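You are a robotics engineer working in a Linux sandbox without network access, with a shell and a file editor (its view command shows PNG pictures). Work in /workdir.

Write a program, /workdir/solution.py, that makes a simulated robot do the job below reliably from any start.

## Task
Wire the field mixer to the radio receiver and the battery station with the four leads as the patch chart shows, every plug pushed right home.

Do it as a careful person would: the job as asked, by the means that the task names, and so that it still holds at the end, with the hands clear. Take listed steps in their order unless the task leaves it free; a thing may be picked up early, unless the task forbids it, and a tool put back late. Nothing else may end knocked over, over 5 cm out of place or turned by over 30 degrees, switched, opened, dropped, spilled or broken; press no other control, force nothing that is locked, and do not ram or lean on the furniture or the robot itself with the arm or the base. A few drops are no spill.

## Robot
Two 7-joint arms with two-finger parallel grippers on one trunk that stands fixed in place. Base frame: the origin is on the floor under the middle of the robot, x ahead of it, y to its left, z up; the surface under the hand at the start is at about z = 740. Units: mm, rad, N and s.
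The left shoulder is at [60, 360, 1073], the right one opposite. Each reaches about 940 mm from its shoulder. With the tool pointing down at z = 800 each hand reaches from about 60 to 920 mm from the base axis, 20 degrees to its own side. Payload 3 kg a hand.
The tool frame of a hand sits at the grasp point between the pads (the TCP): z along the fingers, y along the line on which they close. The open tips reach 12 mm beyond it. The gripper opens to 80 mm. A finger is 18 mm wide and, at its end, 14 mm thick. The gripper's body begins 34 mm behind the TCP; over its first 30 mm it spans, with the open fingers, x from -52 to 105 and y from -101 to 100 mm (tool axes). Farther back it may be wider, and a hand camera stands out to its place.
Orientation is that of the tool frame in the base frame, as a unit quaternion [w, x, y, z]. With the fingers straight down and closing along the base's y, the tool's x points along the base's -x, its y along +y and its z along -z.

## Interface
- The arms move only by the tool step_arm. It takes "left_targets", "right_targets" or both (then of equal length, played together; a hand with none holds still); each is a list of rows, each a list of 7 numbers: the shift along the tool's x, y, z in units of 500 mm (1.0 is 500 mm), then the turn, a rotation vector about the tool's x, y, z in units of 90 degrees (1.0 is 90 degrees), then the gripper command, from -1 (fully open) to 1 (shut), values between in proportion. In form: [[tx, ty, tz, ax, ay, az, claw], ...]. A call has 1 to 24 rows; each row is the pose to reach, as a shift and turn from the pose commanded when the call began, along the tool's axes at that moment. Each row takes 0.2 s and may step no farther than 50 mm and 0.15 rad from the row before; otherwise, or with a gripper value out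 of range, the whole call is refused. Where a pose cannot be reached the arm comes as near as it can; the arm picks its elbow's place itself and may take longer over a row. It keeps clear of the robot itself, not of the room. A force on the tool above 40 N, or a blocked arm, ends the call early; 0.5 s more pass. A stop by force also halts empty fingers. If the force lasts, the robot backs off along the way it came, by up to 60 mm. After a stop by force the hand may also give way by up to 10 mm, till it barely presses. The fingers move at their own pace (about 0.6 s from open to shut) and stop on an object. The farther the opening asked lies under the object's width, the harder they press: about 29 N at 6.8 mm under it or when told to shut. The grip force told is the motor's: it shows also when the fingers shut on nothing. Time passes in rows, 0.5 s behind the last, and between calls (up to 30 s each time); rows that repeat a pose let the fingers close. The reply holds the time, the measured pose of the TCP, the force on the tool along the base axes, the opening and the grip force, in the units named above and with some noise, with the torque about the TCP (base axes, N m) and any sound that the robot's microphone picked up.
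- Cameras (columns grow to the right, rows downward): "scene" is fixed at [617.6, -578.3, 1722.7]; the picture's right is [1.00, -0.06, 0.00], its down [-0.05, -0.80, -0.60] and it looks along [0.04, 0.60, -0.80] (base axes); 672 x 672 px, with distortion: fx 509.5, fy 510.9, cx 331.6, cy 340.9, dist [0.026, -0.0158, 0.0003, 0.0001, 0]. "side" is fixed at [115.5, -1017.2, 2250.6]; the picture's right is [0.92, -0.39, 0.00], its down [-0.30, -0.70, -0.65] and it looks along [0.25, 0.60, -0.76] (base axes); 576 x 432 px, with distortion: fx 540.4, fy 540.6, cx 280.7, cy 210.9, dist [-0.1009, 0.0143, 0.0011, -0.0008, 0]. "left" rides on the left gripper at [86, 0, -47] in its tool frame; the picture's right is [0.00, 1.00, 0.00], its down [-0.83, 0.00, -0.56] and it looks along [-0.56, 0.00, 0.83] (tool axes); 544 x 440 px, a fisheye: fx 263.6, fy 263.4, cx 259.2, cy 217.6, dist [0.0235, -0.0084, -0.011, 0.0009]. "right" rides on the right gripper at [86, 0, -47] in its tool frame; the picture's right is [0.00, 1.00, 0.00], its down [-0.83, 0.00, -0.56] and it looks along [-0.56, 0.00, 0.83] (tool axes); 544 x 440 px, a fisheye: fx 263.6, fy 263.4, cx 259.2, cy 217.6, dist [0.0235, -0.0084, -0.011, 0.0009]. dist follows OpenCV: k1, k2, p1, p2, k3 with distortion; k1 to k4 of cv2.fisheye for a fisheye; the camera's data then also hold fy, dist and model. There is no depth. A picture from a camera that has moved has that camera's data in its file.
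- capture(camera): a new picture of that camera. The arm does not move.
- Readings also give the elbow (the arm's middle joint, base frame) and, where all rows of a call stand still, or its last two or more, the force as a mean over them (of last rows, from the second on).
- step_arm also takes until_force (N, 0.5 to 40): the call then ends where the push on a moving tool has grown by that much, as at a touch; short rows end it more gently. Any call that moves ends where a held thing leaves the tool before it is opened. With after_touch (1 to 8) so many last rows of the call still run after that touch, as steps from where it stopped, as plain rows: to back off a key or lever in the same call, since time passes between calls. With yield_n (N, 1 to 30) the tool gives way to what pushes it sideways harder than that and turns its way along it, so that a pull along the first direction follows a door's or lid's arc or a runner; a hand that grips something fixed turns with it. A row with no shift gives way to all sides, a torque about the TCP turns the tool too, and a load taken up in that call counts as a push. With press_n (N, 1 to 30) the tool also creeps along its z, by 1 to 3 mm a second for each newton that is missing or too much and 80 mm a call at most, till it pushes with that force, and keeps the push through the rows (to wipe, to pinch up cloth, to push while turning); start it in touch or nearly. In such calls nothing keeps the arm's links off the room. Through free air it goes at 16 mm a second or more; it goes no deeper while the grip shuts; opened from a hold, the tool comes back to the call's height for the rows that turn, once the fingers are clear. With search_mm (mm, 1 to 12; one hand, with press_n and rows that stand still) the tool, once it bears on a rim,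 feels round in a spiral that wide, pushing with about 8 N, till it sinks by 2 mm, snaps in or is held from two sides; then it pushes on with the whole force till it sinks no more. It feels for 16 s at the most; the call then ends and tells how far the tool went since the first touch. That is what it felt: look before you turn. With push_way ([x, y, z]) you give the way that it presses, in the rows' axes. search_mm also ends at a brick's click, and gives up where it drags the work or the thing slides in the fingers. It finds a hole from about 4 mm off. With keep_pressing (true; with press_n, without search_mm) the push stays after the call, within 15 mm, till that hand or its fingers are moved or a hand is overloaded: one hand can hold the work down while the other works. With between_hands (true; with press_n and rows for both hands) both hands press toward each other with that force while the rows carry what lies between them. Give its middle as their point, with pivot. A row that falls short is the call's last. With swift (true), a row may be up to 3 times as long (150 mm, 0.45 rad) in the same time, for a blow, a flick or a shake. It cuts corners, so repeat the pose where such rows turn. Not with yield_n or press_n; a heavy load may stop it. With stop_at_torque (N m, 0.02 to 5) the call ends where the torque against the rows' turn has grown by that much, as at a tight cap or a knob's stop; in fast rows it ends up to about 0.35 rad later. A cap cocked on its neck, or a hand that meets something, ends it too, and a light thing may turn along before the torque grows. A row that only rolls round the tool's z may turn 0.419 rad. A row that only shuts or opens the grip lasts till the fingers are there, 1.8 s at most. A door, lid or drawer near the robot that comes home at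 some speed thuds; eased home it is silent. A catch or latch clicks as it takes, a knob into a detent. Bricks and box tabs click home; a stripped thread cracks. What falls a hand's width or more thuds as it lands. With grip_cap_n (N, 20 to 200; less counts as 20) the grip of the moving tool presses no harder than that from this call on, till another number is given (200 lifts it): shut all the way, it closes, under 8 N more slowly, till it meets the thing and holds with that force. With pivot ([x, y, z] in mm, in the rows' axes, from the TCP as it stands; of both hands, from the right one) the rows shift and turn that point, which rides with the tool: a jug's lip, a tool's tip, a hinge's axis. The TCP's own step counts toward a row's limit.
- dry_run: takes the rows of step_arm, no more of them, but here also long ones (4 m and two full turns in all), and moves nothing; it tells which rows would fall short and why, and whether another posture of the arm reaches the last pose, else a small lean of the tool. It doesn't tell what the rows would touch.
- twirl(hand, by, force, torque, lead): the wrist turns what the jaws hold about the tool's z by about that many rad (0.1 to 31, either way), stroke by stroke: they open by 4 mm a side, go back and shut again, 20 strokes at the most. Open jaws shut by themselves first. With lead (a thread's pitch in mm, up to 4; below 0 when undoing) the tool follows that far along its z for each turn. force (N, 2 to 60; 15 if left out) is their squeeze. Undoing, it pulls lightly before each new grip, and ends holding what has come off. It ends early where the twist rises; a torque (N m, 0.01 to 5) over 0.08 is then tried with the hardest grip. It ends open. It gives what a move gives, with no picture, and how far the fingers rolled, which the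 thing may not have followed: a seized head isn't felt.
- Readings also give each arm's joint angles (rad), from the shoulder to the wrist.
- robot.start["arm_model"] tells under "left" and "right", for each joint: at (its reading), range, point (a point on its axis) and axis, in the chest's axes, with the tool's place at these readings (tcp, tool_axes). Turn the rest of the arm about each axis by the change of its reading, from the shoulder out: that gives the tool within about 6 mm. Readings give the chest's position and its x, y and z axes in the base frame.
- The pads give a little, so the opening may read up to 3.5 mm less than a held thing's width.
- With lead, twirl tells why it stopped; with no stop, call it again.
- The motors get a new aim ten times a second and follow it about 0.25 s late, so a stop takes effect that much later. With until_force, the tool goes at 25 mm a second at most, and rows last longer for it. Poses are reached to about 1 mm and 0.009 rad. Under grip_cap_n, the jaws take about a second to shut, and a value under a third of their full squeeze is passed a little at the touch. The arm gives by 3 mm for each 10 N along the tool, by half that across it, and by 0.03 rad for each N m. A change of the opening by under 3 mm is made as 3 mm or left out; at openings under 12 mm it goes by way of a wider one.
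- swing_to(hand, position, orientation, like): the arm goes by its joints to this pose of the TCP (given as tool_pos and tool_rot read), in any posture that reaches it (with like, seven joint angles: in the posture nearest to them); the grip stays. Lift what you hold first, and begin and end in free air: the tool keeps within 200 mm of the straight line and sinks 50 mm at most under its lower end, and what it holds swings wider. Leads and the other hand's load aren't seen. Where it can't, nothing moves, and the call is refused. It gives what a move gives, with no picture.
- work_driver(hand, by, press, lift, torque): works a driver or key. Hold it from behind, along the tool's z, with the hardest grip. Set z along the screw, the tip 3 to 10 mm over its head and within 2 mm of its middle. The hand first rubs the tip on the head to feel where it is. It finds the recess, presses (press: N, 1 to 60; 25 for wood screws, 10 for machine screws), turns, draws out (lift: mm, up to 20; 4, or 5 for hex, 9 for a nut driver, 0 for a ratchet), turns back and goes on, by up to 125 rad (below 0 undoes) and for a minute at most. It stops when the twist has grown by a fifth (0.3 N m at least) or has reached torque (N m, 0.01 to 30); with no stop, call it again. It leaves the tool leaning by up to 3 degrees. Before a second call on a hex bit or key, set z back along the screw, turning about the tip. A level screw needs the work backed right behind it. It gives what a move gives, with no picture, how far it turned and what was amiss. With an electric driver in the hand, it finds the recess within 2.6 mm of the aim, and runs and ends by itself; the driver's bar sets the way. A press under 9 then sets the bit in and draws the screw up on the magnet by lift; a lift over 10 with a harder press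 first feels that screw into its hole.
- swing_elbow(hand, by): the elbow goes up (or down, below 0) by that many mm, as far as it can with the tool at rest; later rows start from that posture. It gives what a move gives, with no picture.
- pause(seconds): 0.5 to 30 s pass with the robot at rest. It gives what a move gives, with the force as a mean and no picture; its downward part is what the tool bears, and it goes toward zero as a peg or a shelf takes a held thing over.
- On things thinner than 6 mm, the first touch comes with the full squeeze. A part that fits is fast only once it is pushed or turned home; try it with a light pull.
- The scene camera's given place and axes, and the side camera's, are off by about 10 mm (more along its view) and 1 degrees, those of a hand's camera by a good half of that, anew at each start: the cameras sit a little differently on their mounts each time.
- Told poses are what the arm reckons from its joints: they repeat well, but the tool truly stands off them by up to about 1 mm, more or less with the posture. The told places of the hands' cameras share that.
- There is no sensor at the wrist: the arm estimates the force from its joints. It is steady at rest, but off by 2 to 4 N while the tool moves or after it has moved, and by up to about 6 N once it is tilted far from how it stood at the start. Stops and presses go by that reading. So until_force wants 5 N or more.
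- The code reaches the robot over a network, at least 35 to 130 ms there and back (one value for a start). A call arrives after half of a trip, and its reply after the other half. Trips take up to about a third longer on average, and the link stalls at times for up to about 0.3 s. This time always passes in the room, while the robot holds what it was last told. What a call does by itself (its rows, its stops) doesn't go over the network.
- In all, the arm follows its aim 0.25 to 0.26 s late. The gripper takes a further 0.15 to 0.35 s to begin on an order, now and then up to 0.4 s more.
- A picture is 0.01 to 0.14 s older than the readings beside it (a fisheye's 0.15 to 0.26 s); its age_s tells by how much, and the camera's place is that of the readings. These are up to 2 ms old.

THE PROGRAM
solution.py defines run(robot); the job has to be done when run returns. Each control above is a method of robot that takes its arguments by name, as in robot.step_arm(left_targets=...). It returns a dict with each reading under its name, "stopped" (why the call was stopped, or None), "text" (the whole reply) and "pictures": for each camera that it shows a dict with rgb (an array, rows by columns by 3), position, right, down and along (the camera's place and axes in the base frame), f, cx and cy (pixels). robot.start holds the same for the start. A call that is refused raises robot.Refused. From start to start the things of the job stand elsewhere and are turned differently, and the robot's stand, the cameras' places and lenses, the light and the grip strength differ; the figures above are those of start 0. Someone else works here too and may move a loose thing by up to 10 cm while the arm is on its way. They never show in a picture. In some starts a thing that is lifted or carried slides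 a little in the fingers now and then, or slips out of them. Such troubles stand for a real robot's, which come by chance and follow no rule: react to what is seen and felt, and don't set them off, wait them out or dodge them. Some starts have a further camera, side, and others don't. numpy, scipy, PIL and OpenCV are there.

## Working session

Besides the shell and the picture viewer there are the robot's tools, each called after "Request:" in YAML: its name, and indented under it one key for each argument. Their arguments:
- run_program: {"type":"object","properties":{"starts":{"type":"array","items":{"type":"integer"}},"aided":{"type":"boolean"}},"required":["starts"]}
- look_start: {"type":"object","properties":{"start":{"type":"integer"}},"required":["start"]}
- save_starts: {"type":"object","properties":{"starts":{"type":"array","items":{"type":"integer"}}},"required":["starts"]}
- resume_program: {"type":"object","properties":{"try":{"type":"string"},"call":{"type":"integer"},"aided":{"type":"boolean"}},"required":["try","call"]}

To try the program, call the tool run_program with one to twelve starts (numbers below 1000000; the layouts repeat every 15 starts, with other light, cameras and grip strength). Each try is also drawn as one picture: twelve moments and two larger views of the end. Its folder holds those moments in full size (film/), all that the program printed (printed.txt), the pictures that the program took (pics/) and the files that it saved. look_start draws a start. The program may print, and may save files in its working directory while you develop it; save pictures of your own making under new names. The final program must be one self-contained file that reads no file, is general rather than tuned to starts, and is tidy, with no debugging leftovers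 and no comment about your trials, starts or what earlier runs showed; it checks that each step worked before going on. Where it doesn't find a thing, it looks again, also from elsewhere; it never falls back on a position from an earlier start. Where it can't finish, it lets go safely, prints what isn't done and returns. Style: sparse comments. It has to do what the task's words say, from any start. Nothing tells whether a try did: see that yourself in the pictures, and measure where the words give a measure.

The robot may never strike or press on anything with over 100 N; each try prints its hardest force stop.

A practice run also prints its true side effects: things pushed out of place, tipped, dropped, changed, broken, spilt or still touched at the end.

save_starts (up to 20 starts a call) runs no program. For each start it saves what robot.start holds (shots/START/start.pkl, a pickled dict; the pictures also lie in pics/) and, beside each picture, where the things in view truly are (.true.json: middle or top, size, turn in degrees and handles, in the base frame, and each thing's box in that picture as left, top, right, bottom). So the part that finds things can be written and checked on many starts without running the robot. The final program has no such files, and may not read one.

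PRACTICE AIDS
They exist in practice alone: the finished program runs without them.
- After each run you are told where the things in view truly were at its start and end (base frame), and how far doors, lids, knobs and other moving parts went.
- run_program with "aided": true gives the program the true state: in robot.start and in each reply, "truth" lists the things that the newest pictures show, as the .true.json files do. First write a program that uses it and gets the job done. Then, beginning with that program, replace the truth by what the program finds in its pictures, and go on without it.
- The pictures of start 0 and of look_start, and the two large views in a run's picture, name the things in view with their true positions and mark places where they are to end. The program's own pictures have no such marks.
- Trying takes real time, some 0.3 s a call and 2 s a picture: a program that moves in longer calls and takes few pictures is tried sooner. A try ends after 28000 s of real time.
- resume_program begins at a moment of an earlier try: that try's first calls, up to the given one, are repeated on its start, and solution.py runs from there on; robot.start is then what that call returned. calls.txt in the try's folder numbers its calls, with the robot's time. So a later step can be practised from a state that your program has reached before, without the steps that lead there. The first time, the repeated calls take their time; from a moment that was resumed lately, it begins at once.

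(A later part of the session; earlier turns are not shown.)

```bash
cd /workdir; cat dev/p/50_job.py
```

```text
class Job:
    def __init__(self, robot):
        self.left, self.right = Arm(robot, "left"), Arm(robot, "right")
        self.mishaps = (Setback, robot.Refused)
        self.board, self.devices, self.wiring = None, {}, {}
        self.gaps, self.snaps, self.misses = {}, collections.Counter(), collections.Counter()
        self.clues, self.turned = {}, set()
        self.setbacks = 0

    @property
    def table(self):
        return self.board.place[2] - SOCKET_HEIGHT if self.board else TABLE

    def surface(self, point):
        if point is None:
            return self.table
        left, out = self.board.local(point)
        return self.table + BOARD_THICKNESS * (abs(left) < 400 and -110 < out < 181)

    def spot(self, left, out, height):
        return self.board.point(left, out, height - SOCKET_HEIGHT)

    def socket(self, end, out=0.0, up=0.0):
        return self.devices[end[0]].point(SOCKETS[end[0]][end[1]], out, up)

    def colour_of(self, end):
        return next(colour for colour, ends in self.wiring.items() if end in ends)

    def partner(self, end):
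        return next(other for other in self.wiring[self.colour_of(end)] if other != end)

    def left_of(self, end):
        return self.board.local(self.socket(end))[0]

    def side_of(self, end):
        """1 if the socket lies to the left of its partner, else -1."""
        return np.sign(self.left_of(end) - self.left_of(self.partner(end)))

    def is_home(self, end):
        return end in self.gaps and (self.gaps[end] < HOME_GAP or self.gaps[end] < 3 and self.snaps[end] > 1)

    def other(self, arm):
        return self.right if arm is self.left else self.left

    def arm_for(self, end):
        return self.right if end[0] == "station" else self.left

    def variation(self):
        """A number that changes with each setback, so that a new try differs from the last."""
        return (0, 1, -1)[self.setbacks % 3]

    def travel(self, arm, pose, **options):
        """Goes up, across and down to the pose, with the other arm out of the way."""
        if self.other(arm).pose[2] < 1040 or abs(self.other(arm).pose[1]) < 450:
            self.park(self.other(arm))
        self.hop(arm, pose, **options)

    def hop(self, arm, pose, **options):
        height = max(TRAVEL_HEIGHT, min(arm.pose[2], pose[2]))
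        start, end = (arm.within_reach(pose_at([*p[:2], max(p[2], height)], *p[3:])) for p in (arm.pose, pose))
        if np.linalg.norm(start[:3] - arm.pose[:3]) > 15:
            arm.go(start)
        arm.swing(end)
        arm.go(pose, **options)

    def park(self, arm):
        self.hop(arm, pose_at([480, 680 if arm is self.left else -500, 1050], 0))

    def survey(self):
        """Finds the devices, checks both hand cameras against their sockets and reads the chart."""
        left, right = self.left, self.right
        left.width = 0
        lookout = [500 - 40 * abs(self.variation()), 250 + 60 * self.variation(), TRAVEL_HEIGHT]
        self.travel(left, pose_at(lookout, 0, 20), settle=2)
        mixer = Device("mixer", [700, 250, TABLE + SOCKET_HEIGHT, 0])
        mixer.match(ring_spots(left.look("panel"), mixer.place[2]), 500)
        self.devices = {"mixer": mixer}
        for name in ("receiver", "station"):
            self.devices[name] = Device(name, [*mixer.point(DEVICE_OFFSETS[name]), mixer.heading])
        receiver, station = self.devices["receiver"], self.devices["station"]
        left.go(pose_at(receiver.point(-40, 190 + 30 * self.variation(), 130), receiver.heading, 15), settle=2)
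        receiver.match(ring_spots(left.look("panel"), receiver.place[2]), 150)
        calibrate(left, [mixer, receiver], 100)
        self.board = Device("mixer", mixer.place)
        left.width = 0
        left.go(pose_at(mixer.point(0, 100, 200), mixer.heading, 20))
        for sideways, out, lean in ((0, -20, 36), (50, 0, 32), (-50, 0, 40), (0, 50, 36)):
            left.go(pose_at(mixer.point(sideways, out, 230), mixer.heading, lean), settle=2)
            wiring = read_chart(left.look("chart"), mixer)
            if wiring:
                break
        else:
            raise Setback("the patch chart could not be read")
        left.go(pose_at(mixer.point(0, 100, 230), mixer.heading))
        self.travel(right, pose_at(station.point(0, 200 + 30 * self.variation(), 130), station.heading, 20), settle=2)
        station.match(ring_spots(right.look("panel"), station.place[2]), 150)
        calibrate(right, [station, Device("mixer", mixer.place)], 20)
        self.wiring = wiring

    def loose_plugs(self, view, colour):
        """The plugs of that colour that lie in view, without those that sit in sockets."""
        eye, found = view.frame()[0], []
        seated = [self.socket(end, self.gaps[end] + BARREL / 2) - eye
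                  for end in self.wiring[colour] if end in self.gaps]
        for plug in spot_plugs(view, colour, self.surface):
            middle = plug.point(-BARREL / 2)
            left, out = self.board.local(middle)
            ray = (middle - eye) / np.linalg.norm(middle - eye)
            if (out > 10 or abs(left) > 370) and all(np.linalg.norm(np.cross(ray, s)) > 22 for s in seated):
                found.append(plug)
        log("plugs", colour, [(p.place[:4].round(), round(float(p.score), 2)) for p in found])  #DBG
        return found

    def find(self, colour, end):
        """Looks for the lead's loose plugs, first where they should be, then all over the table."""
        own = self.arm_for(end)
        clue = self.clues.get(colour, (own, LOOKOUTS[own is self.right]))
        lookouts = sorted(LOOKOUTS, key=lambda point: np.linalg.norm(np.subtract(point, clue[1][:2])))
        for k, (arm, point) in enumerate([clue] + [(self.left if p[1] > 0 else self.right, p) for p in lookouts]):
            arm.width = 0
            pose = pose_at([*point[:2], self.table + (230 if k else 260)], 30 * self.variation() * (k > 0), -5)
            self.travel(arm, arm.within_reach(pose), settle=1)
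            plugs = self.loose_plugs(arm.look("find " + colour), colour)
            if plugs:
                self.clues[colour] = arm, point
                return plugs
        self.inspect_lead(colour)
        raise Setback(f"no loose {colour} plug is in sight")

    def grasp_pose(self, arm, plug):
        point = plug.point(-GRIP_BACK)
        height = self.surface(point) + fingertip_drop(LEAN)
        return pose_at([*point[:2], height], arm.nearest_heading(point, plug.heading), LEAN)

    def spare_for(self, arm, plug):
        return arm.spare_reach(self.grasp_pose(arm, plug)) - 12

    def cramped(self, grasp):
        """Whether the gripper's body would come down on a device."""
        body = np.array(list(itertools.product(np.linspace(-52, 105, 5), np.linspace(-101, 101, 5), [-34])))
        places = [self.board.local(point) for point in grasp[:3] + body @ attitude(grasp).T]
        return any(-340 < left < 355 and -105 < out < 5 for left, out in places)

    def leaves_untwisted(self, arm, plug, end):
        """Whether the wrist can turn the plug to its socket the way round that bends the lead into a plain U."""
        bend = 120 * self.side_of(end)
        return abs(self.grasp_pose(arm, plug)[3] - bend - wrap(plug.heading - bend)) < 25

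    def look_closer(self, arm, plug):
        """Goes over the plug and measures it, following it if it lies elsewhere by now."""
        for _ in range(3):
            grasp = self.grasp_pose(arm, plug)
            above = arm.within_reach(pose_at(grasp[:3] + way(grasp[3]) * 25 + UP * 62, grasp[3]), 5)
            if self.board.local(above)[1] < 110 and abs(self.board.local(above)[0]) < 420:
                above = shifted(above, UP * 25)
            self.travel(arm, above, settle=3)
            view = arm.look("above")
            seen = self.loose_plugs(view, plug.colour)
            if not seen:
                break
            nearest = min(seen, key=lambda p: np.linalg.norm(p.place[:3] - plug.place[:3]))
            change = nearest.place - plug.place
            moved = np.linalg.norm(change[:3]) > 20 or abs(wrap(change[3])) > 30
            plug, _ = fit_plug(view, nearest, np.array([5, 5, 0.01, 10, 0.01]))
            log("closer", plug.place, _, moved, true_offset(plug))  #DBG
            if not moved:
                return plug
        raise Setback(f"the {plug.colour} plug is no longer there")

    def pick(self, arm, plug):
        arm.width = 2 * plug.kind.radius + (14 if self.misses[plug.colour] < 2 else 8)
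        plug = self.look_closer(arm, plug)
        grasp = self.grasp_pose(arm, plug)
        if arm.spare_reach(grasp) < 5:
            raise Setback(f"the {plug.colour} plug is out of reach")
        if self.cramped(grasp):
            raise Setback(f"the {plug.colour} plug lies too close to a device")
        arm.width += 0.3 * abs(wrap(grasp[3] - plug.heading))
        clearance = arm.lower(grasp)
        arm.grip(0)
        ahead = np.linalg.norm(plug.place[:2] - arm.pose[:2])
        below = clearance + fingertip_drop(LEAN) - plug.kind.radius
        arm.held = Plug(plug.colour, [ahead, 0, -below, 0, 0])
        log("held0", arm.held.place, arm.opening, arm.spare_reach(grasp))  #DBG
        self.check_grip(arm)
        inward = way(heading_of(self.spot(0, 150, 0) - arm.pose[:3]))
        arm.go(shifted(arm.pose, UP * 15), arm.within_reach(shifted(arm.pose, UP * 50 + inward * 10), 5), step=15)
        self.check_grip(arm)
        self.misses[plug.colour] = 0

    def check_grip(self, arm):
        if not -4 < arm.opening - 2 * arm.held.kind.radius < 0.5:
            raise Setback(f"the {arm.held.colour} plug is not in the fingers")

    def check_hold(self, arm, view):
        """Allows for a small slide in the fingers and gives up on a large one."""
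        self.check_grip(arm)
        held, pin = arm.held, arm.held.kind.pin
        seen, share, best = None, 0, -np.inf
        for up, pitch in itertools.product((0, 4, -4, 8), (0, 10, -10, 20)):
            guess = Plug(held.colour, held.place + [0, 0, up, 0, pitch]).carried(IN_HAND, arm.pose)
            plug, found = fit_plug(view, guess, np.array([0.01, 0.7, 2, 1, 5]), sides=False)
            score = found - 2 * boot_tint(view, plug)
            if score > best + 0.15:
                seen, share, best = plug.carried(arm.pose, IN_HAND), found, score
        rise, tilt = seen.point(pin)[2] - held.point(pin)[2], seen.place[4] - held.place[4] - 1
        log("held", seen.place, "share", share, "rise", rise, "tilt", tilt, arm.opening, true_offset(arm.holding()))  #DBG
        if share < 0.55 or abs(seen.place[4]) > 8 or not -11.5 < seen.place[2] < -2:
            raise Setback(f"the {held.colour} plug has slid in the fingers")
        if abs(rise - 0.8) > 1.8 or abs(tilt) > 3:
            held.place[[2, 4]] = seen.place[2] - 0.5, seen.place[4] - 1

    def rake(self, arm, plug):
        """Draws a plug that lies too far out towards the arm with the shut fingers."""
        middle = plug.point(-BARREL / 2)
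        inward = way(heading_of(arm.shoulder - middle))
        for lean, behind in ((-25, 18), (-35, 22)):
            start = pose_at(middle - inward * behind, arm.nearest_heading(middle, heading_of(inward)), lean)
            start[2] = self.surface(middle) + fingertip_drop(lean)
            log("rake", start, arm.spare_reach(start), self.spare_for(arm, plug))  #DBG
            if arm.spare_reach(start) > 0:
                break
        else:
            raise Setback(f"the {plug.colour} plug is out of reach")
        arm.width = 0
        self.travel(arm, shifted(start, UP * 40))
        arm.lower(start)
        arm.move(shifted(arm.pose, UP + inward * (40 - self.spare_for(arm, plug))), step=6, until_force=12)
        arm.go(shifted(arm.pose, UP * 8 - inward * 6), shifted(arm.pose, UP * 60), step=15)
        self.misses[plug.colour] = 0

    def spread(self, arm, end):
        """Lifts the lead clear of the others and trails its second plug onto the table before the mixer."""
        heading, side = self.board.heading, self.side_of(end)
        arm.go(arm.within_reach(pose_at([*arm.pose[:2], self.table + 500], arm.pose[3], LEAN), 25), step=35, eased=True)
        outside(arm, "hang")  #DBG
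        over = self.spot(self.left_of(end) - 215 * side, 215 + 20 * abs(self.variation()), 500)
        over = arm.within_reach(pose_at(over, heading, LEAN), 25)
        arm.go(over, step=30, eased=True, settle=3)
        fault(arm, "over")  #DBG
        self.check_grip(arm)
        self.clues[arm.held.colour] = arm, over[:3] - way(heading) * 70
        # Touching down slowly stills the swinging plug; the arc then tips it over along the table's edge.
        touch, across = shifted(over, UP * (1.7 * arm.held.kind.pin - 110)), way(heading + 90) * side
        arm.go(shifted(touch, UP * 32), step=20)
        arm.go(touch, step=2)
        arc = shifted(touch, across * 130 - UP * 30), shifted(touch, across * 250 - UP * 110)
        arm.go(*arc, self.panel_pose(end), step=20)
        outside(arm, "laid"); log("laid", true_plugs(arm.held.colour), over[:3])  #DBG

    def put_down(self, arm, end):
        """Lays the held plug on the table before its socket, where both hands reach it."""
        side, colour = self.side_of(end), arm.held.colour
        front = self.spot(self.left_of(end) - 20 * side, 240, fingertip_drop(LEAN))
        heading = arm.nearest_heading(front, self.board.heading + 40 * side)
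        pose = arm.within_reach(pose_at(front - way(heading) * GRIP_BACK, heading, LEAN))
        self.clues[colour] = self.arm_for(end), pose[:3]
        lift = max(0, self.table + 110 - arm.pose[2])
        arm.go(shifted(arm.pose, UP * lift), shifted(pose, UP * 95), step=25)
        arm.go(shifted(pose, UP * 6), step=15, settle=1)
        self.let_go(arm)

    def let_go(self, arm):
        arm.grip(24)
        arm.held = None
        arm.back_off(35)

    def panel_pose(self, end):
        """From here the hand sees the device's sockets, past a held plug and its cable."""
        device = self.devices[end[0]]
        left = SOCKETS[end[0]][end[1]] - (20 if end[0] == "mixer" else 35) * np.sign(SOCKETS[end[0]][end[1]])
        return pose_at(device.point(left + 12 * self.variation(), 170, 100), device.heading, 20)

    def find_hole(self, arm, end):
        """Brings the held plug before its socket and measures where the socket's hole is."""
        device = self.devices[end[0]]
        arm.go(arm.within_reach(shifted(arm.pose, UP * max(0, self.table + 110 - arm.pose[2])), 5),
               self.panel_pose(end), step=25, settle=2)
        fault(arm, "panel")  #DBG
        if abs(arm.joints[2]) > 25:
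            arm.raise_elbow()
        self.check_grip(arm)
        sightings = device.relocate(arm.look("panel"))
        log("dev", device.place, len(sightings), true_device(device))  #DBG
        for up in (-8, 0, -14):
            arm.go(arm.pose_for(self.socket(end, 64, up), device.heading), step=25, settle=3)
            fault(arm, "aim")  #DBG
            view = arm.look("aim")
            self.check_hold(arm, view)
            pixel = find_ring(view, self.socket(end), way(device.heading + 90), 6)
            if pixel is not None:
                device.refit(sightings + device.sightings(view, 6))
                return device.on_face(view, pixel)
        raise Setback(f"the {end[0]}'s socket {end[1]} is not in sight")

    def insert(self, arm, end):
        device, pin = self.devices[end[0]], arm.held.kind.pin
        hole = self.find_hole(arm, end)
        log("hole", hole, hole - self.socket(end), device.place)  #DBG
        hole = hole + MISAIM.pop(end, 0)  #DBG
        inward = way(device.heading)
        arm.go(arm.pose_for(hole - inward * (pin + 12), device.heading), step=20)
        arm.go(arm.pose_for(hole - inward * (pin + 4), device.heading), step=3, settle=2)
        arm.tare = arm.force
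        fault(arm, "rim")  #DBG
        if not self.enter(arm, end, hole):
            arm.look("rim")  #DBG
            arm.move(arm.pose, arm.pose, press_n=7, search_mm=4, push_way=(attitude(arm.pose).T @ inward).tolist())
            log("search", arm.text[-300:])  #DBG
            if not self.enter(arm, end, hole):
                raise Setback(f"the {arm.held.colour} plug missed its socket")
        self.gaps[end], self.snaps[end] = pin / 2, 0
        self.work_home(arm, end, hole)

    def standing_out(self, arm, end, hole):
        return (hole - arm.holding().place[:3]) @ way(self.devices[end[0]].heading)

    def enter(self, arm, end, hole):
        """Pushes the held plug straight ahead till it meets something; tells whether its pin is in the hole."""
        heading, pin = self.devices[end[0]].heading, arm.held.kind.pin
        for _ in range(round(pin / 2) + 6):
            if arm.exerted() @ way(heading) > PUSH - 2 or self.standing_out(arm, end, hole) < 0.4 * pin:
                break
            arm.press(heading, [0])
            self.check_grip(arm)
            log("push", self.standing_out(arm, end, hole), arm.exerted(), (arm.aim - arm.pose)[:3], (arm.stopped or "")[:60])  #DBG
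        return self.standing_out(arm, end, hole) < pin - 2.5

    def work_home(self, arm, end, hole):
        """Wiggles the gripped plug under a growing push till it snaps in, goes no deeper or turns the device."""
        device, start = self.devices[end[0]], arm.pose
        shoved = np.linalg.norm(device.point() - self.board.point(DEVICE_OFFSETS[device.name])) > 25
        heading, gaps, snapped, push = device.heading, [], False, PUSH + 1
        for _ in range(16):
            arm.press(heading, WIGGLE, PUSH if snapped or shoved else push)
            self.check_grip(arm)
            gaps.append(self.standing_out(arm, end, hole))
            force = arm.exerted() @ way(heading)
            if force > 6.5:
                push = min(push + 0.8, FIRM_PUSH)
            log("push twist", gaps[-1], arm.exerted(), (arm.aim - arm.pose)[:3], "snap" in arm.text, (arm.stopped or "")[:60])  #DBG
            still = snapped or len(gaps) > 6 and gaps[-7] - gaps[-1] < 3.5 and gaps[-2] - gaps[-1] < 0.8
            veered = abs((arm.pose - start)[:3] @ way(heading + 90)) > 2.8
            snapped |= "snap" in arm.text
            if still and force > PUSH - 3 or veered or arm.stopped or gaps[-1] < -6:
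                break
        self.snaps[end] += snapped
        log("twisted", len(gaps), gaps[-1], snapped)  #DBG
        eased = arm.pose_for(arm.holding().point(0.5), heading)
        arm.play(arm.path(arm.aim, eased) + [eased])
        self.let_go(arm)

    def take_hold(self, arm, end):
        """Grips a plug that droops out of its socket and sets it level."""
        colour, gap, heading = self.colour_of(end), self.gaps[end], self.devices[end[0]].heading
        front = self.socket(end, gap)
        grasp = arm.pose_for(front, heading, held=Plug(colour, [GRIP_BACK, 0, -4, 0, 0]))
        arm.width = 26
        arm.go(shifted(grasp, -30 * attitude(grasp)[:, 2]), step=20, settle=1)
        arm.go(grasp, step=6, settle=2)
        arm.tare = arm.force
        arm.grip(0)
        plug = Plug(colour, [*self.socket(end), heading, 14 / max(KINDS[colour].pin - gap, 3)])
        plug.place[:3] = plug.point(-gap)
        arm.held = plug.carried(arm.pose, IN_HAND)
        self.check_grip(arm)
        arm.play([arm.pose_for(front, heading)] * 3)
        arm.look("regrip"); log("levelled", arm.exerted(), true_offset(arm.holding()))  #DBG

    def push_home(self, end):
        """Looks at a plug in its socket and, if it stands out, works it further in."""
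        self.inspect([end])
        if end in self.gaps and not self.is_home(end):
            self.take_hold(self.arm_for(end), end)
            self.work_home(self.arm_for(end), end, self.socket(end))

    def lay_afresh(self, end):
        """Draws a plug out of its socket again, to lift the lead's other plug out of an awkward place."""
        arm, heading = self.arm_for(end), self.devices[end[0]].heading
        self.inspect([end])
        if end not in self.gaps:
            return
        self.take_hold(arm, end)
        self.gaps[end] = arm.held.kind.pin / 2
        for _ in range(22):
            if self.standing_out(arm, end, self.socket(end)) < arm.held.kind.pin + 4:
                arm.press(heading, WIGGLE, -PUSH)
                self.check_grip(arm)
                log("push pull", self.standing_out(arm, end, self.socket(end)), arm.exerted(), (arm.aim - arm.pose)[:3])  #DBG
        if not arm.move(shifted(arm.pose, way(heading) * -40), step=4, until_force=8):
            raise Setback(f"the {arm.held.colour} plug would not come out of its socket")
        del self.gaps[end]
        arm.go(self.panel_pose(end), step=20)
        self.spread(arm, end)
        self.insert(arm, end)

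    def inspect(self, ends):
        """Measures how far the plugs stand out of these neighbouring sockets."""
        arm, device = self.arm_for(ends[0]), self.devices[ends[0][0]]
        left = np.mean([SOCKETS[name][socket] for name, socket in ends])
        for attempt, (sideways, out, up) in enumerate(CHECK_SPOTS):
            if attempt:
                self.travel(arm, arm.within_reach(self.panel_pose(ends[0])), settle=2)
                device.relocate(arm.look("panel"))
            pose = arm.within_reach(pose_at(device.point(left + sideways, out, up), device.heading, 18))
            arm.width = 26
            if np.linalg.norm(arm.pose[:3] - pose[:3]) < 70:
                arm.go(pose, settle=3)
            else:
                self.travel(arm, pose, settle=3)
            view = arm.look("check")
            sightings = device.sightings(view, 14)
            if len(sightings) < 2:
                continue
            device.refit(sightings)
            holes = {u: device.on_face(view, pixel) for _, u, pixel in sightings}
            gaps = {end: measure_gap(view, self.colour_of(end), holes.get(SOCKETS[end[0]][end[1]], self.socket(end)),
                                     device.heading) for end in ends}
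            log("dev", device.place, len(sightings), true_device(device))  #DBG
            if None not in gaps.values() or attempt:
                self.gaps = {end: gap for end, gap in {**self.gaps, **gaps}.items() if gap is not None}
                return
        raise Setback(f"the {device.name}'s sockets are not in sight")

    def inspect_lead(self, colour):
        for end in self.wiring[colour]:
            self.inspect([end])

    def inspect_all(self):
        for name, sockets in SOCKETS.items():
            for side in (1, -1) if name == "mixer" else (0,):
                ends = [end for ends in self.wiring.values() for end in ends
                        if end[0] == name and sockets[end[1]] * side >= 0]
                if ends:
                    self.inspect(ends)

    def advance(self, end):
        """Takes the next step towards getting a plug home in that socket."""
        if end in self.gaps:
            return self.push_home(end)
        arm, colour = self.arm_for(end), self.colour_of(end)
        helper, first = self.other(arm), self.partner(end) not in self.gaps
        if not first and fault(None, "afresh"): self.misses[colour] = 2  #DBG
        if self.misses[colour] >= 2 and not first:
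            self.misses[colour] = 0
            return self.lay_afresh(self.partner(end))
        self.misses[colour] += 1
        plugs = sorted(self.find(colour, end), key=lambda p: -self.spare_for(arm, p))
        plug = plugs[(self.misses[colour] - 1) % len(plugs)]
        awkward = not (first or colour in self.turned or self.leaves_untwisted(arm, plug, end))
        if self.spare_for(helper, plug) > 0 and (
                self.spare_for(arm, plug) < 0 or awkward and self.leaves_untwisted(helper, plug, end)):
            self.pick(helper, plug)
            self.put_down(helper, end)
            self.turned.add(colour)
        elif self.spare_for(arm, plug) < 0:
            self.rake(max((arm, helper), key=lambda a: self.spare_for(a, plug)), plug)
        else:
            self.pick(arm, plug)
            if first:
                self.spread(arm, end)
            self.insert(arm, end)

    def recover(self):
        """Empties the hands and lifts them."""
        for arm in (self.left, self.right):
            try:
                if arm.held and arm.opening <= 1.5:
                    self.clues[arm.held.colour] = arm, arm.pose[:3] - way(arm.pose[3]) * 40
                elif arm.held:
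                    self.set_aside(arm)
            except self.mishaps as mishap:
                print(f"Setback: {mishap}.")
            if arm.held or arm.pose[2] < self.table + 110:
                arm.held = None
                arm.grip(24)
                arm.move(arm.within_reach(shifted(arm.pose, UP * 70), 0), step=15)

    def set_aside(self, arm):
        """Lays the held plug down, unless it sits in a socket."""
        ends = self.wiring[arm.held.colour]
        end = min(ends, key=lambda end: np.linalg.norm(self.socket(end) - arm.pose[:3]))
        near = np.linalg.norm(self.socket(end) - arm.pose[:3]) < 100
        if near and end in self.gaps:
            return self.let_go(arm)
        if near and arm.pose[2] > self.table + 35:
            arm.move(shifted(arm.pose, way(arm.pose[3]) * -50), step=10)
        self.put_down(arm, next((e for e in self.missing() if e in ends and e not in self.gaps), end))

    def attempt(self, step, *arguments):
        snapshot(self, step.__name__, arguments)  #DBG
        try:
            step(*arguments)
            return True
        except self.mishaps as mishap:
            print(f"Setback: {mishap}.")
            log("SETBACK", mishap); outside(self.left, "setback")  #DBG
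            self.setbacks += 1
            self.recover()
            return False

    def missing(self):
        """The sockets that still want a plug home, in the order of work."""
        order = [sorted(self.wiring[colour], key=lambda end: end[0] == "mixer") for colour in KINDS if self.wiring]
        return [end for ends in order for end in ends if not self.is_home(end)]

    def wire(self):
        tries = collections.Counter()
        while max(self.left.time, self.right.time) < TIME_LIMIT:
            ends = [end for end in self.missing() if tries[end] < 10]
            if not ends:
                break
            tries[ends[0]] += 1
            self.attempt(self.advance, ends[0])


def run(robot):
    job = Job(robot)
    job = restore(job)  #DBG
    for _ in range(5):
        if not job.wiring:
            job.attempt(job.survey)
    for _ in range(3 if job.wiring else 0):
        job.wire()
        if job.attempt(job.inspect_all) and not job.missing():
            break
    for arm in (job.left, job.right):
        job.attempt(job.park, arm)
    if not job.wiring:
        print("Not done: the devices or the patch chart could not be made out, so no lead is plugged in.")
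    for device, socket in job.missing():
        print(f"Not done: the {job.colour_of((device, socket))} plug is not home in the {device}'s socket {socket}.")
    outside(job.left, "end")  #DBG
```

```bash
cd /workdir; cat dev/p/40_plugs.py; cat dev/p/00_dbg.py; cat dev/u.py
```

```text
class Plug:
    """A plug, placed by the front of its barrel, its heading and how steeply it points up."""

    def __init__(self, colour, place):
        self.colour, self.kind, self.place = colour, KINDS[colour], np.array(place, float)

    @property
    def heading(self):
        return self.place[3]

    @property
    def axes(self):
        return Rotation.from_euler("ZY", [self.place[3], -self.place[4]], degrees=True).as_matrix()

    def point(self, along):
        return self.place[:3] + self.axes[:, 0] * along

    def carried(self, start, end):
        """The plug after the hand that holds it has gone from one pose to another."""
        turn = attitude(end) @ attitude(start).T
        axis = turn @ self.axes[:, 0]
        return Plug(self.colour, [*(end[:3] + turn @ (self.place[:3] - start[:3])),
                                  heading_of(axis), np.degrees(np.arcsin(axis[2]))])


def spot_plugs(view, colour, surface):
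    """Plugs of that colour lying in view; surface gives the height of what lies under a point."""
    kind, (eye, axes) = KINDS[colour], view.frame()
    grid = np.arange(-380.0, 380.0, 2.0)
    level = surface(None) + kind.radius
    floor = np.stack(np.broadcast_arrays(eye[0] + grid[:, None], eye[1] + grid[None], level), -1)
    rays = (floor - eye) / np.linalg.norm(floor - eye, axis=2, keepdims=True)
    ahead = rays @ axes[:, 2]
    clear = (ahead > 0.62) & (rays[..., 2] < -0.5) & (rays @ axes[:, 1] < 0.36 * ahead)
    amount, light = (cv2.GaussianBlur(image, (0, 0), 0.6) for image in (view.amount(colour), view.rgb.max(2)))
    above = view.sample(amount, floor)
    blobs = (cv2.GaussianBlur(above, (0, 0), 2.5) - cv2.GaussianBlur(above, (0, 0), 7)) * clear
    peaks = np.argwhere((blobs == ndimage.maximum_filter(blobs, 7)) & (blobs > 0.04))

    along, across = np.meshgrid(np.arange(-44.0, 33.0), np.arange(-20.0, 21.0), indexing="ij")
    s, t = along[8:-8, 7:-7], np.abs(across[8:-8, 7:-7])
    barrel, boot = (np.abs(s) < BARREL / 2 + 0.5) & (t < kind.radius + 0.5), (np.abs(s + 20.5) < 3) & (t < 2)
    template = cv2.GaussianBlur(np.float32(barrel + 0.7 * ((s < -25) & (t < 2.5))), (0, 0), 1.2)
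    found = []
    for i, j in peaks[np.argsort(-blobs[tuple(peaks.T)])][:20]:
        best = 0.0, floor[i, j], 0.0
        for turns in (np.arange(0, 360, 12), np.arange(-8, 9, 2)):
            _, centre, base = best
            for heading in base + turns:
                points = centre + along[..., None] * way(heading) + across[..., None] * way(heading + 90)
                patch = view.sample(amount, points)
                _, match, _, (b, a) = cv2.minMaxLoc(cv2.matchTemplate(patch, template, cv2.TM_CCOEFF_NORMED))
                window = np.s_[a:a + s.shape[0], b:b + s.shape[1]]
                bright = view.sample(light, points[window])
                dark = np.clip(1.35 - bright[boot].mean() / (np.median(bright[barrel]) + 0.02), 0.5, 1.1)
                pure = np.clip(np.median(patch[window][barrel]) / (0.3 * np.median(bright[barrel]) + 0.02), 0, 1)
                if match * dark ** 0.5 * pure > best[0]:
                    best = match * dark ** 0.5 * pure, points[a + 36, b + 13], heading
        score, centre, heading = best
        centre = eye + (centre - eye) * (surface(centre) + kind.radius - eye[2]) / (level - eye[2])
        found.append((score, Plug(colour, [*(centre + way(heading) * BARREL / 2), wrap(heading), 0])))
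    kept = []
    for score, plug in sorted(found, key=lambda f: -f[0]):
        plug.score = score  #DBG
        if score > 0.8 and all(np.linalg.norm(plug.point(-15) - k.point(-15)) > 11 for k in kept):
            kept.append(plug)
    return kept


def outline(plug, eye, sides):
    """Points on the edge of the barrel's colour as the eye sees it, and steps off it, in the plug's axes."""
    radius, sight = plug.kind.radius, (eye - plug.place[:3]) @ plug.axes
    facing = np.degrees(np.arctan2(sight[2], sight[1]))
    points, steps = [], []

    def arc(along, size, angles, spread, forward):
        for angle in angles:
            spoke = np.roll(way(facing + angle), 1)
            points.append(spoke * size + [along, 0, 0])
            steps.append(spoke * spread + [forward, 0, 0])

    for along in np.linspace(3 - BARREL, -3, 7 if sides else 0):
        arc(along, radius, (-85, 85), 1, 0)
    for along, outward, stem in ((0, 1, plug.kind.pin_radius), (-BARREL, -1, BOOT_RADIUS)):
        if (sight[0] - along) * outward > 0.15 * np.linalg.norm(sight):
            arc(along, stem, (-50, -25, 0, 25, 50), -1, 0)
            arc(along, radius - 0.3, (-125, -110, -95, 95, 110, 125) if sides else (-125, 125), 1, 0.2 * outward)
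        else:
            arc(along - 0.3 * outward, radius - 0.3, np.linspace(-60, 60, 9), 0.5, outward)
    return np.array(points), np.array(steps)


def fit_plug(view, guess, slack, sides=True):
    """Fits a plug to the colour's edges; returns it and the share of its edge that was found.

    Slack says how far the guess may be off: along, across and up, then in heading and pitch.
    """
    eye, amount = view.frame()[0], cv2.GaussianBlur(view.amount(guess.colour), (0, 0), 0.5)

    def placed(x):
        change = x * slack
        plug = Plug(guess.colour, guess.place + [*guess.axes @ change[:3], *change[3:]])
        plug.place[:3] += (plug.axes - guess.axes)[:, 0] * BARREL / 2
        return plug

    def pixels(x, points):
        plug = placed(x)
        return view.project(plug.place[:3] + points @ plug.axes.T)

    x = np.zeros(5)
    for reach in (3.5, 2.0, 1.4):
        points, steps = outline(placed(x), eye, sides)
        edge = pixels(x, points)
        normals = pixels(x, points + 0.2 * steps) - edge
        normals /= np.linalg.norm(normals, axis=1, keepdims=True)
        span = np.linspace(-1, 1, 41) * max(2.5, reach * view.picture["f"] / np.linalg.norm(guess.point(-15) - eye))
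        lines = (edge[:, None] + normals[:, None] * span[:, None]).astype(np.float32)
        fall = np.maximum(-np.diff(cv2.remap(amount, lines, None, cv2.INTER_CUBIC)), 0)
        span = (span[1:] + span[:-1]) / 2
        fall *= np.abs(span - span[fall.argmax(1), None]) < 2.5
        weight = np.clip(fall.sum(1) / (0.6 * np.median(fall.sum(1)) + 0.02), 0, 1) ** 2
        fall = np.maximum(fall - 0.4 * fall.max(1, keepdims=True), 0)
        shift = fall @ span / (fall.sum(1) + 1e-9)
        slopes = np.array([((pixels(x + 0.01 * unit, points) - edge) * normals).sum(1) / 0.01 for unit in np.eye(5)]).T
        step, left = np.zeros(5), np.zeros(len(shift))
        for _ in range(8):
            trust = weight / (1 + (left / (0.35 * reach)) ** 2) / 0.6 ** 2
            step = np.linalg.solve(slopes.T * trust @ slopes + np.eye(5), slopes.T @ (trust * shift) - x)
            left = shift - slopes @ step
        x = x + step
    plug = placed(x); plug.dbg = edge + normals * shift[:, None], pixels(x, points), weight  #DBG
    return plug, np.mean((np.abs(left) < 1.0) & (weight > 0.25))  #DBG
    return placed(x), np.mean((np.abs(left) < 1.0) & (weight > 0.25))


def boot_tint(view, plug):
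    """How much of the barrel's colour shows where the plug's black boot should be."""
    amount, up = view.amount(plug.colour), 0.8 * plug.axes[:, 2]
    boot = view.sample(amount, plug.point(np.arange(-39, -32)[None, :, None]) + up * BOOT_RADIUS)
    barrel = view.sample(amount, plug.point(np.arange(-28, -1)[None, :, None]) + up * plug.kind.radius)
    return boot.mean() / (barrel.max() + 0.02)


def measure_gap(view, colour, hole, heading):
    """How far a plug of that colour stands out from being home in the hole, or None if there is none."""
    guesses = [Plug(colour, [*(hole - way(heading) * gap), heading, 0]) for gap in np.arange(0, KINDS[colour].pin, 5)]
    plug, share = max((fit_plug(view, guess, np.array([4, 0.3, 0.1, 1.5, 1])) for guess in guesses), key=lambda f: f[1])
    log("gap", colour, (hole - plug.place[:3]) @ way(heading), "share", share, "true", true_gap(colour, hole))  #DBG
    return (hole - plug.place[:3]) @ way(heading) if share > 0.42 else None


import pickle as _pk, time as _tm, numpy as _np
_np.set_printoptions(precision=2, suppress=True, linewidth=220)
_LOG=[]; _F=None; _CALLS=[0]; TRUTH={}
def log(*a):
    global _F
    if _F is None: _F=open('dbg.txt','w')
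    _F.write('# '+' '.join((f'{x:.2f}' if isinstance(x,(float,_np.floating)) else str(x)) for x in a)+'\n'); _F.flush()
def log_read(arm,reply):
    global _F
    if _F is None: _F=open('dbg.txt','w')
    ex=[l[:110] for l in reply.get('text','').split('\n') if l and not l.startswith(('t:','stops so far','left_','right_','chest','left joints','right joints'))]
    _F.write(f"t {reply.get('t')} {arm.name[0]} {arm.pose} e{(arm.pose-arm.aim)[:3]} F{arm.force} op {arm.opening} q{_np.degrees(reply[arm.name+'_joint angles']).round().astype(int).tolist()} {ex or ''}\n"); _F.flush()
def log_picture(arm,reply,tag,cam=None):
    cam=cam or arm.name
    TRUTH['now']=reply.get('truth')
    e=dict(tag=tag,cam=cam,pic=reply['pictures'][cam],pose=arm.pose.copy(),mount=arm.mount.copy(),white=arm.white.copy(),truth=reply.get('truth'),opening=arm.opening)
    with open('log.pk','ab') as f: _pk.dump(e,f)
    _LOG.append(tag); log('pic',len(_LOG)-1,tag,cam)
def outside(arm,tag,cam='scene'):
    log_picture(arm,arm.robot.capture(camera=cam),tag,cam)
def truth(name):
    return [t for t in (TRUTH.get('now') or []) if t['name']==name]
def _plugs(colour): return truth(colour+' plug')
def true_plugs(colour): return [(t['centre'],t['tilt']) for t in _plugs(colour)]
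def true_offset(plug):
    mid=plug.point((plug.kind.pin-40)/2)
    return [((_np.array(t['centre'])-mid)@plug.axes,t['tilt']) for t in _plugs(plug.colour) if _np.linalg.norm(t['centre']-mid)<30]
_FULL={'mixer':('field mixer',48.3),'receiver':('radio receiver',47.2),'station':('battery station',49.2)}
def true_device(d):
    return [(_np.array(t['centre'])-way(t['yaw']+90)*_FULL[d.name][1])[:2].round(1).tolist()+[t['yaw']+90] for t in truth(_FULL[d.name][0])]
def true_gap(colour,hole):
    return [round(float(hole[0]-t['centre'][0]+(KINDS[colour].pin-40)/2),1) for t in _plugs(colour) if _np.linalg.norm(t['centre']-hole)<45]
MISAIM={}; CAP=dict(setbacks=16,time=2000); SEED=0
FAULTS={}; FAULT_LEFT=[0]; _RNG=[None]; CLEAN=[]
def fault(arm,site):
    if FAULT_LEFT[0]>0 and _RNG[0].random()<FAULTS.get(site,0):
        FAULT_LEFT[0]-=1; log('FAULT',site,arm and arm.held.colour); print('FAULT',site,arm and arm.held.colour)
        if arm: arm.grip(30); arm.grip(0)
        return True
RESUME=None
class _Count:
    def __init__(s,r): s._r=r; s.start=r.start; s.Refused=r.Refused
    def __getattr__(s,n):
        f=getattr(s._r,n)
        def g(*a,**k): _CALLS[0]+=1; return f(*a,**k)
        return g
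def snapshot(job,name,args):
    log('=====',name,[a for a in args if isinstance(a,(str,tuple))],'call',_CALLS[0])
    arm=lambda a:dict(mount=a.mount,told_mount=a.told_mount,white=a.white,aim=a.aim,width=a.width,held=a.held and (a.held.colour,a.held.place))
    d=dict(call=_CALLS[0],left=arm(job.left),right=arm(job.right),board=job.board and job.board.place,devices={n:d.place for n,d in job.devices.items()},
           clues={c:(a.name,p) for c,(a,p) in job.clues.items()},rest={k:v for k,v in vars(job).items() if k not in('left','right','board','devices','clues','mishaps')})
    with open('state.pk','ab') as f: _pk.dump(d,f)
    if job.setbacks>=CAP['setbacks'] or max(job.left.time,job.right.time)>CAP['time']: print('debug cap'); raise SystemExit
def restore(job):
    _RNG[0]=_np.random.default_rng(int(abs(job.left.pose[:3]).sum()*10)+SEED)
    if any(abs(job.left.pose[0]-x)+abs(job.left.pose[1]-y)<0.7 for x,y in CLEAN): FAULT_LEFT[0]=0
    job.left.robot=job.right.robot=_Count(job.left.robot)
    if RESUME:
        d=_pk.loads(RESUME); _CALLS[0]=d['call']
        for a in (job.left,job.right):
            vars(a).update(d[a.name]); a.held=a.held and Plug(*a.held); a.read(a.robot.start); a.aim=a.pose
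        job.board=None if d['board'] is None else Device('mixer',d['board']); job.devices={n:Device(n,p) for n,p in d['devices'].items()}
        job.clues={c:(getattr(job,a),p) for c,(a,p) in d['clues'].items()}; vars(job).update(d['rest'])
    return job
import pickle,glob,cv2,numpy as np,sys
sys.path.insert(0,'/workdir/dev')
import lib
from lib import *
lib.log=lambda *a:print('#',*[(f'{x:.2f}' if isinstance(x,(float,np.floating)) else x) for x in a])
def load(run):
    a=str(run).split(':'); d=glob.glob(f'/workdir/runs/{int(a[0]):03d}_start{a[1] if a[1:] else "*"}')[0]; out=[]
    with open(d+'/log.pk','rb') as f:
        while True:
            try: out.append(pickle.load(f))
            except EOFError: break
    return out
def V(e,mount=None,white=None): return View(e['pic'],(e['mount'] if abs(e['mount'][2])>40 else e['mount']+[0,-44.3,-87.2,0,0,0]) if mount is None else mount,e.get('white',1.) if white is None else white,e['pose'])
def T(e,name): return [t for t in e['truth'] or [] if t['name']==name]
def sheet(ims,cols,path='/workdir/dev/a.png',labels=None):
    h=max(i.shape[0] for i in ims); w=max(i.shape[1] for i in ims); out=[]
    for k,i in enumerate(ims):
        i=np.clip(i,0,255).astype(np.uint8)
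        if i.ndim==2: i=np.dstack([i]*3)
        o=np.zeros((h,w,3),np.uint8); o[:i.shape[0],:i.shape[1]]=i
        if labels: cv2.putText(o,str(labels[k]),(4,16),0,.55,(0,255,0),1,cv2.LINE_AA)
        out.append(o)
    while len(out)%cols: out.append(out[0]*0)
    cv2.imwrite(path,np.vstack([np.hstack(out[k:k+cols]) for k in range(0,len(out),cols)])[:,:,::-1])
def pic(e,sc=1):
    im=e['pic']['rgb']
    if e['cam'] in('left','right'): im=im[::-1,::-1]
    k=sc*544/im.shape[1] if e['cam'] in('left','right') else sc*440/im.shape[0]
    return cv2.resize(im,None,fx=k,fy=k,interpolation=cv2.INTER_AREA if k<1 else cv2.INTER_CUBIC)
if __name__=='__main__':
    L=load(sys.argv[1]); sc=float(sys.argv[2]); cols=int(sys.argv[3]); ids=[]
    for a in sys.argv[4:]:
        if a.isdigit(): ids.append(int(a))
        elif '-' in a and a[0].isdigit(): ids+=range(int(a.split('-')[0]),min(len(L),int(a.split('-')[1])+1))
        else: ids+=[i for i,e in enumerate(L) if e['tag'].startswith(a)]
    sheet([pic(L[i],sc) for i in ids],cols,labels=[f"{i} {L[i]['tag']}" for i in ids])
```

```bash
cd /workdir; cat dev/p/10_base.py; ls runs/044_start177007; sed -n 1,5p runs/044_start177007/calls.txt | cut -c1-200
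```

```text
"""Wires the field mixer to the radio receiver and the battery station as the patch chart shows.

Lengths are in mm and angles in degrees. A pose is (x, y, z, heading, lean, roll): heading is the
way a held plug points, lean tips the hand back from it, and roll turns the hand about it.
"""
import collections
import itertools

import cv2
import numpy as np
from scipy import ndimage
from scipy.optimize import least_squares
from scipy.spatial.transform import Rotation

UP = np.array([0.0, 0.0, 1.0])
FLIP = np.diag([-1.0, 1.0, -1.0])
TABLE = 740.0
BOARD_THICKNESS = 11.0
SOCKET_HEIGHT = 51.0
RING_RADIUS, RING_SCORE = 10.6, 0.2

# Sockets from left to right, as on the chart, each with its offset from the middle of the face.
SOCKETS = {
    "receiver": {"A": 35.0, "B": -35.0},
    "mixer": {"IN 1": 100.0, "IN 2": 60.0, "IN 3": 20.0, "IN 4": -20.0, "TC": -60.0, "DC": -100.0},
    "station": {"TC": 35.0, "DC": -35.0},
}
DEVICE_OFFSETS = {"receiver": 260.0, "mixer": 0.0, "station": -250.0}

# Mixes are weights of red, green and blue that are all high on that colour alone.
Kind = collections.namedtuple("Kind", "radius pin_radius pin mixes")
KINDS = {
    "white": Kind(6.0, 2.75, 10.0, ((0.0, 0.0, 0.6), (0.6, 0.0, 0.0))),
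    "yellow": Kind(6.0, 1.75, 14.0, ((-0.8, 1.7, -0.9), (0.0, 1.0, -1.0))),
    "blue": Kind(7.0, 3.2, 30.0, ((0.0, -2.2, 2.2), (-1.8, 0.0, 1.8))),
    "red": Kind(7.0, 3.2, 30.0, ((1.7, -4.25, 2.55), (1.9, -1.9, 0.0))),
}
BARREL, BOOT_RADIUS = 30.0, 3.5
HOME_GAP = 1.8
# Twisting lets a plug slip past its socket's spring under a push (N) too light to shove the device.
PUSH, FIRM_PUSH, WIGGLE = 10.5, 15.5, (5, 0, -5, 0) * 3

LEAN = 8.0
GRIP_BACK = 22.0
IN_HAND = np.array([0.0, 0.0, 0.0, 0.0, LEAN, 0.0])
TRAVEL_HEIGHT = 960.0
TIME_LIMIT = 2700.0
CHECK_SPOTS = ((0, 35, 75), (20, 50, 75), (-20, 45, 60))
LOOKOUTS = ((520, 720), (690, -310), (480, 420), (480, 130), (480, -80), (430, -330), (720, 700), (380, 750))


class Setback(Exception):
    """A step did not work out."""


def way(heading):
    return np.array([np.cos(np.radians(heading)), np.sin(np.radians(heading)), 0.0])


def heading_of(vector):
    return np.degrees(np.arctan2(vector[1], vector[0]))


def wrap(angle):
    return (angle + 180.0) % 360.0 - 180.0


def pose_at(point, heading, lean=0.0, roll=0.0):
    return np.array([*point, heading, lean, roll], float)


def shifted(pose, shift):
    return pose + [*shift, 0, 0, 0]


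def fingertip_drop(lean):
    """How far the fingers' lowest corner lies under the TCP."""
    return 12 * np.cos(np.radians(lean)) + 9 * abs(np.sin(np.radians(lean)))


def camera_axes(picture):
    u, _, v = np.linalg.svd(np.array([picture["right"], picture["down"], picture["along"]]).T)
    return u @ v


def attitude(pose):
    return Rotation.from_euler("ZYX", [pose[3], -pose[4], pose[5]], degrees=True).as_matrix() @ FLIP


class View:
    """A hand camera's picture; mount holds the camera's shift from the TCP and a correction of its axes."""

    def __init__(self, picture, mount, white, pose):
        self.picture, self.mount, self.pose = picture, mount, pose
        self.rgb = (picture["rgb"] / white).astype(np.float32)
        self.gray = self.rgb.mean(2)
        self.told = camera_axes(picture)

    def frame(self, mount=None):
        mount = self.mount if mount is None else mount
        return self.pose[:3] + self.told @ mount[:3], self.told @ Rotation.from_rotvec(mount[3:]).as_matrix()

    def project(self, points, mount=None):
        eye, axes = self.frame(mount)
        q, lens = (points - eye) @ axes, self.picture
        r = np.hypot(q[..., 0], q[..., 1]) + 1e-9
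        angle = np.arctan2(r, q[..., 2])
        near = np.minimum(angle, 1.25) ** 2
        gain = angle * (1 + sum(k * near ** (i + 1) for i, k in enumerate(lens["dist"]))) / r
        return np.stack([lens["f"] * gain * q[..., 0] + lens["cx"], lens["fy"] * gain * q[..., 1] + lens["cy"]], -1)

    def amount(self, colour):
        return np.maximum((self.rgb @ np.float32(KINDS[colour].mixes).T).min(2), 0)

    def sample(self, image, points):
        return cv2.remap(image, self.project(points).astype(np.float32), None, cv2.INTER_CUBIC)


class Arm:
    def __init__(self, robot, name):
        self.robot, self.name = robot, name
        self.side = 1 if name == "left" else -1
        self.shoulder = np.array(robot.start["arm_model"][name]["point"][0]) + robot.start["chest position"]
        self.aim, self.held, self.tare = np.zeros(6), None, np.zeros(3)
        self.read(robot.start)
        self.aim, self.width = self.pose, min(80.0, self.opening)
        picture = robot.start["pictures"][name]
        self.told_mount = np.r_[camera_axes(picture).T @ (picture["position"] - self.pose[:3]), 0, 0, 0]
        self.mount, self.white = self.told_mount.copy(), np.full(3, 105.0)

    def read(self, reply):
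        w, *xyz = reply[self.name + "_tool_rot"]
        turn = Rotation.from_matrix(Rotation.from_quat([*xyz, w]).as_matrix() @ FLIP)
        heading, pitch, roll = turn.as_euler("ZYX", degrees=True)
        self.pose = pose_at(reply[self.name + "_tool_pos"], self.aim[3] + wrap(heading - self.aim[3]), -pitch, roll)
        self.force = np.array(reply[self.name + "_ft_force"], float)
        self.joints = np.degrees(reply[self.name + "_joint angles"])
        self.opening, self.time = reply[self.name + "_opening"], reply["t"]
        self.stopped, self.text = reply.get("stopped"), reply.get("text", "")
        log_read(self, reply)  #DBG

    def play(self, poses, **options):
        """Runs through the poses from the last aim on; tells whether it got to the end."""
        for first in range(0, len(poses), 24):
            part, axes = poses[first:first + 24], attitude(self.aim)
            rows = [[*(axes.T @ (pose[:3] - self.aim[:3]) / 500),
                     *(Rotation.from_matrix(axes.T @ attitude(pose)).as_rotvec() / (np.pi / 2)),
                     1 - self.width / 40] for pose in part]
            reply = self.robot.step_arm(**{self.name + "_targets": np.array(rows).tolist()}, **options)
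            self.aim = (self.aim + part[-1]) / 2 if reply["stopped"] else part[-1]
            self.read(reply)
            if self.stopped or "press_n" in options:
                self.aim = self.pose
            if self.stopped:
                return False
        return True

    def path(self, start, end, step=45.0, eased=False):
        change = end - start
        count = max(1, np.linalg.norm(change[:3]) / step, np.abs(change[3:]).sum() / 8)
        share = np.linspace(0, 1, int(np.ceil(count * (np.pi / 2 if eased else 1))) + 1)[1:]
        if eased:
            share = (1 - np.cos(np.pi * share)) / 2
        return [start + change * s for s in share]

    def move(self, *poses, step=45.0, eased=False, settle=0, **options):
        """Moves through free air, from the measured pose on."""
        self.aim = self.pose
        rows = []
        for start, end in zip((self.aim, *poses), poses):
            rows += self.path(start, end, step, eased)
        return self.play(rows + rows[-1:] * settle, **options)

    def go(self, *poses, **options):
        if not self.move(*poses, **options):
            raise Setback(f"the {self.name} hand was stopped: {self.stopped}")
        if np.linalg.norm(self.pose[:3] - poses[-1][:3]) > 12 or abs(self.pose[3] - poses[-1][3]) > 8:
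            raise Setback(f"the {self.name} hand fell short")

    def swing(self, pose):
        """Goes to a pose in free air by the joints, with the elbow up; straight moves alone let it wander off."""
        bearing = heading_of(pose[:3] - self.shoulder)
        like = np.radians([-self.side * bearing, 20, 0, 115, 0, 50, self.side * (pose[3] - bearing)])
        turn = np.roll(Rotation.from_matrix(attitude(pose)).as_quat(), 1)
        try:
            reply = self.robot.swing_to(hand=self.name, position=pose[:3].tolist(), orientation=turn.tolist(),
                                        like=like.tolist())
        except self.robot.Refused as refusal:  #DBG
            log("swing refused", refusal); return self.go(pose)  #DBG
        except self.robot.Refused:
            return self.go(pose)
        self.aim = pose
        self.read(reply)
        if self.stopped:
            raise Setback(f"the {self.name} hand was stopped: {self.stopped}")

    def raise_elbow(self):
        self.read(self.robot.swing_elbow(hand=self.name, by=300))

    def grip(self, width):
        self.width = width
        self.play([self.aim])

    def lower(self, pose):
        """Feels its way down till the fingertips touch what lies under the pose, then eases them off it."""
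        self.go(shifted(pose, UP * 22), settle=1)
        if not any(self.move(shifted(pose, UP * 5), step=4, until_force=8) for _ in range(2)):
            raise Setback(f"something is under the {self.name} hand's fingers")
        if np.linalg.norm(self.pose[:2] - pose[:2]) > 4:
            raise Setback(f"the {self.name} hand fell short")
        self.tare = self.force
        for depth in (-2, 0.5, 3, 5.5, 8):
            deeper = shifted(pose, -UP * depth)
            self.play(self.path(self.aim, deeper, step=0.55) + [deeper] * 2)
            log("push down", depth, self.pose[2] - pose[2], self.exerted())  #DBG
            if self.stopped or self.exerted()[2] < -4 and self.pose[2] - self.aim[2] > 1.3:
                break
        touch = self.pose[2] - pose[2]
        self.play([shifted(pose, UP * (touch + 1.2))] * 2)
        log("lower", touch, self.pose - pose, self.force, (self.stopped or "")[:70])  #DBG
        return self.pose[2] - pose[2] - touch

    def exerted(self):
        return self.tare - self.force

    def press(self, heading, twists, push=PUSH):
        """Steps the held plug towards that push along the heading, through the twists, easing any side load."""
        along, exerted = way(heading), self.exerted()
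        aside = along * (exerted @ along) - exerted
        aside *= (abs(exerted @ along) > 3.5) * np.clip(1 - 1 / (np.linalg.norm(aside) + 1e-9), 0, 1)
        step = along * np.clip((push - exerted @ along) / 3.5, -3, 2.5) + np.clip(aside / 4, -1, 1)
        front = self.held.carried(IN_HAND, self.aim).place[:3]
        shares = np.linspace(0, 1, len(twists) + 1)[1:]
        rows = [self.pose_for(front + step * share, heading, twist) for share, twist in zip(shares, twists)]
        return self.play(rows + rows[-1:] * 2)

    def back_off(self, distance):
        """Draws the fingers back along their length."""
        self.go(shifted(self.pose, -distance * attitude(self.pose)[:, 2]), step=15)

    def spare_reach(self, pose):
        """How much farther from or nearer to the shoulder the wrist could go at that pose."""
        axis = attitude(pose)[:, 2]
        wrist = pose[:3] - 207 * axis - self.shoulder
        outward = wrist - axis * (wrist @ axis)
        distance = np.linalg.norm(wrist - 88 * outward / np.linalg.norm(outward))
        return min(719 - distance, distance - 218)

    def within_reach(self, pose, spare=15):
        offset = pose[:3] - self.shoulder
        step = way(heading_of(offset)) * (4 if np.linalg.norm(offset[:2]) < 450 else -4)
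        for _ in range(100):
            if self.spare_reach(pose) < spare:
                pose = shifted(pose, step)
        return pose

    def nearest_heading(self, point, heading):
        """The heading, or the nearest to it, that the wrist can turn to at that point."""
        middle = heading_of(point - self.shoulder) - 45 * self.side
        return middle + np.clip(wrap(heading - middle), -155, 155)

    def pose_for(self, front, heading, twist=0.0, held=None):
        """The pose that holds the plug level with the front of its barrel at that point."""
        held = held or self.held
        turn = Rotation.from_euler("ZX", [heading, twist], degrees=True).as_matrix() @ held.axes.T
        yaw, pitch, roll = Rotation.from_matrix(turn @ attitude(IN_HAND) @ FLIP).as_euler("ZYX", degrees=True)
        return pose_at(front - turn @ held.place[:3], heading + wrap(yaw - heading), -pitch, roll)

    def holding(self):
        """The held plug as it stands now."""
        return self.held.carried(IN_HAND, self.pose)

    def look(self, tag=""):
        reply = self.robot.capture(camera=self.name)
        log_picture(self, reply, tag)  #DBG
        return View(reply["pictures"][self.name], self.mount, self.white, self.pose)


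calls.txt
film
film.png
pics
printed.txt
solution.py
1 2.4 s swing_to
2 3.2 s step_arm
3 5.4 s swing_to
4 7.1 s step_arm
5 7.1 s capture
```

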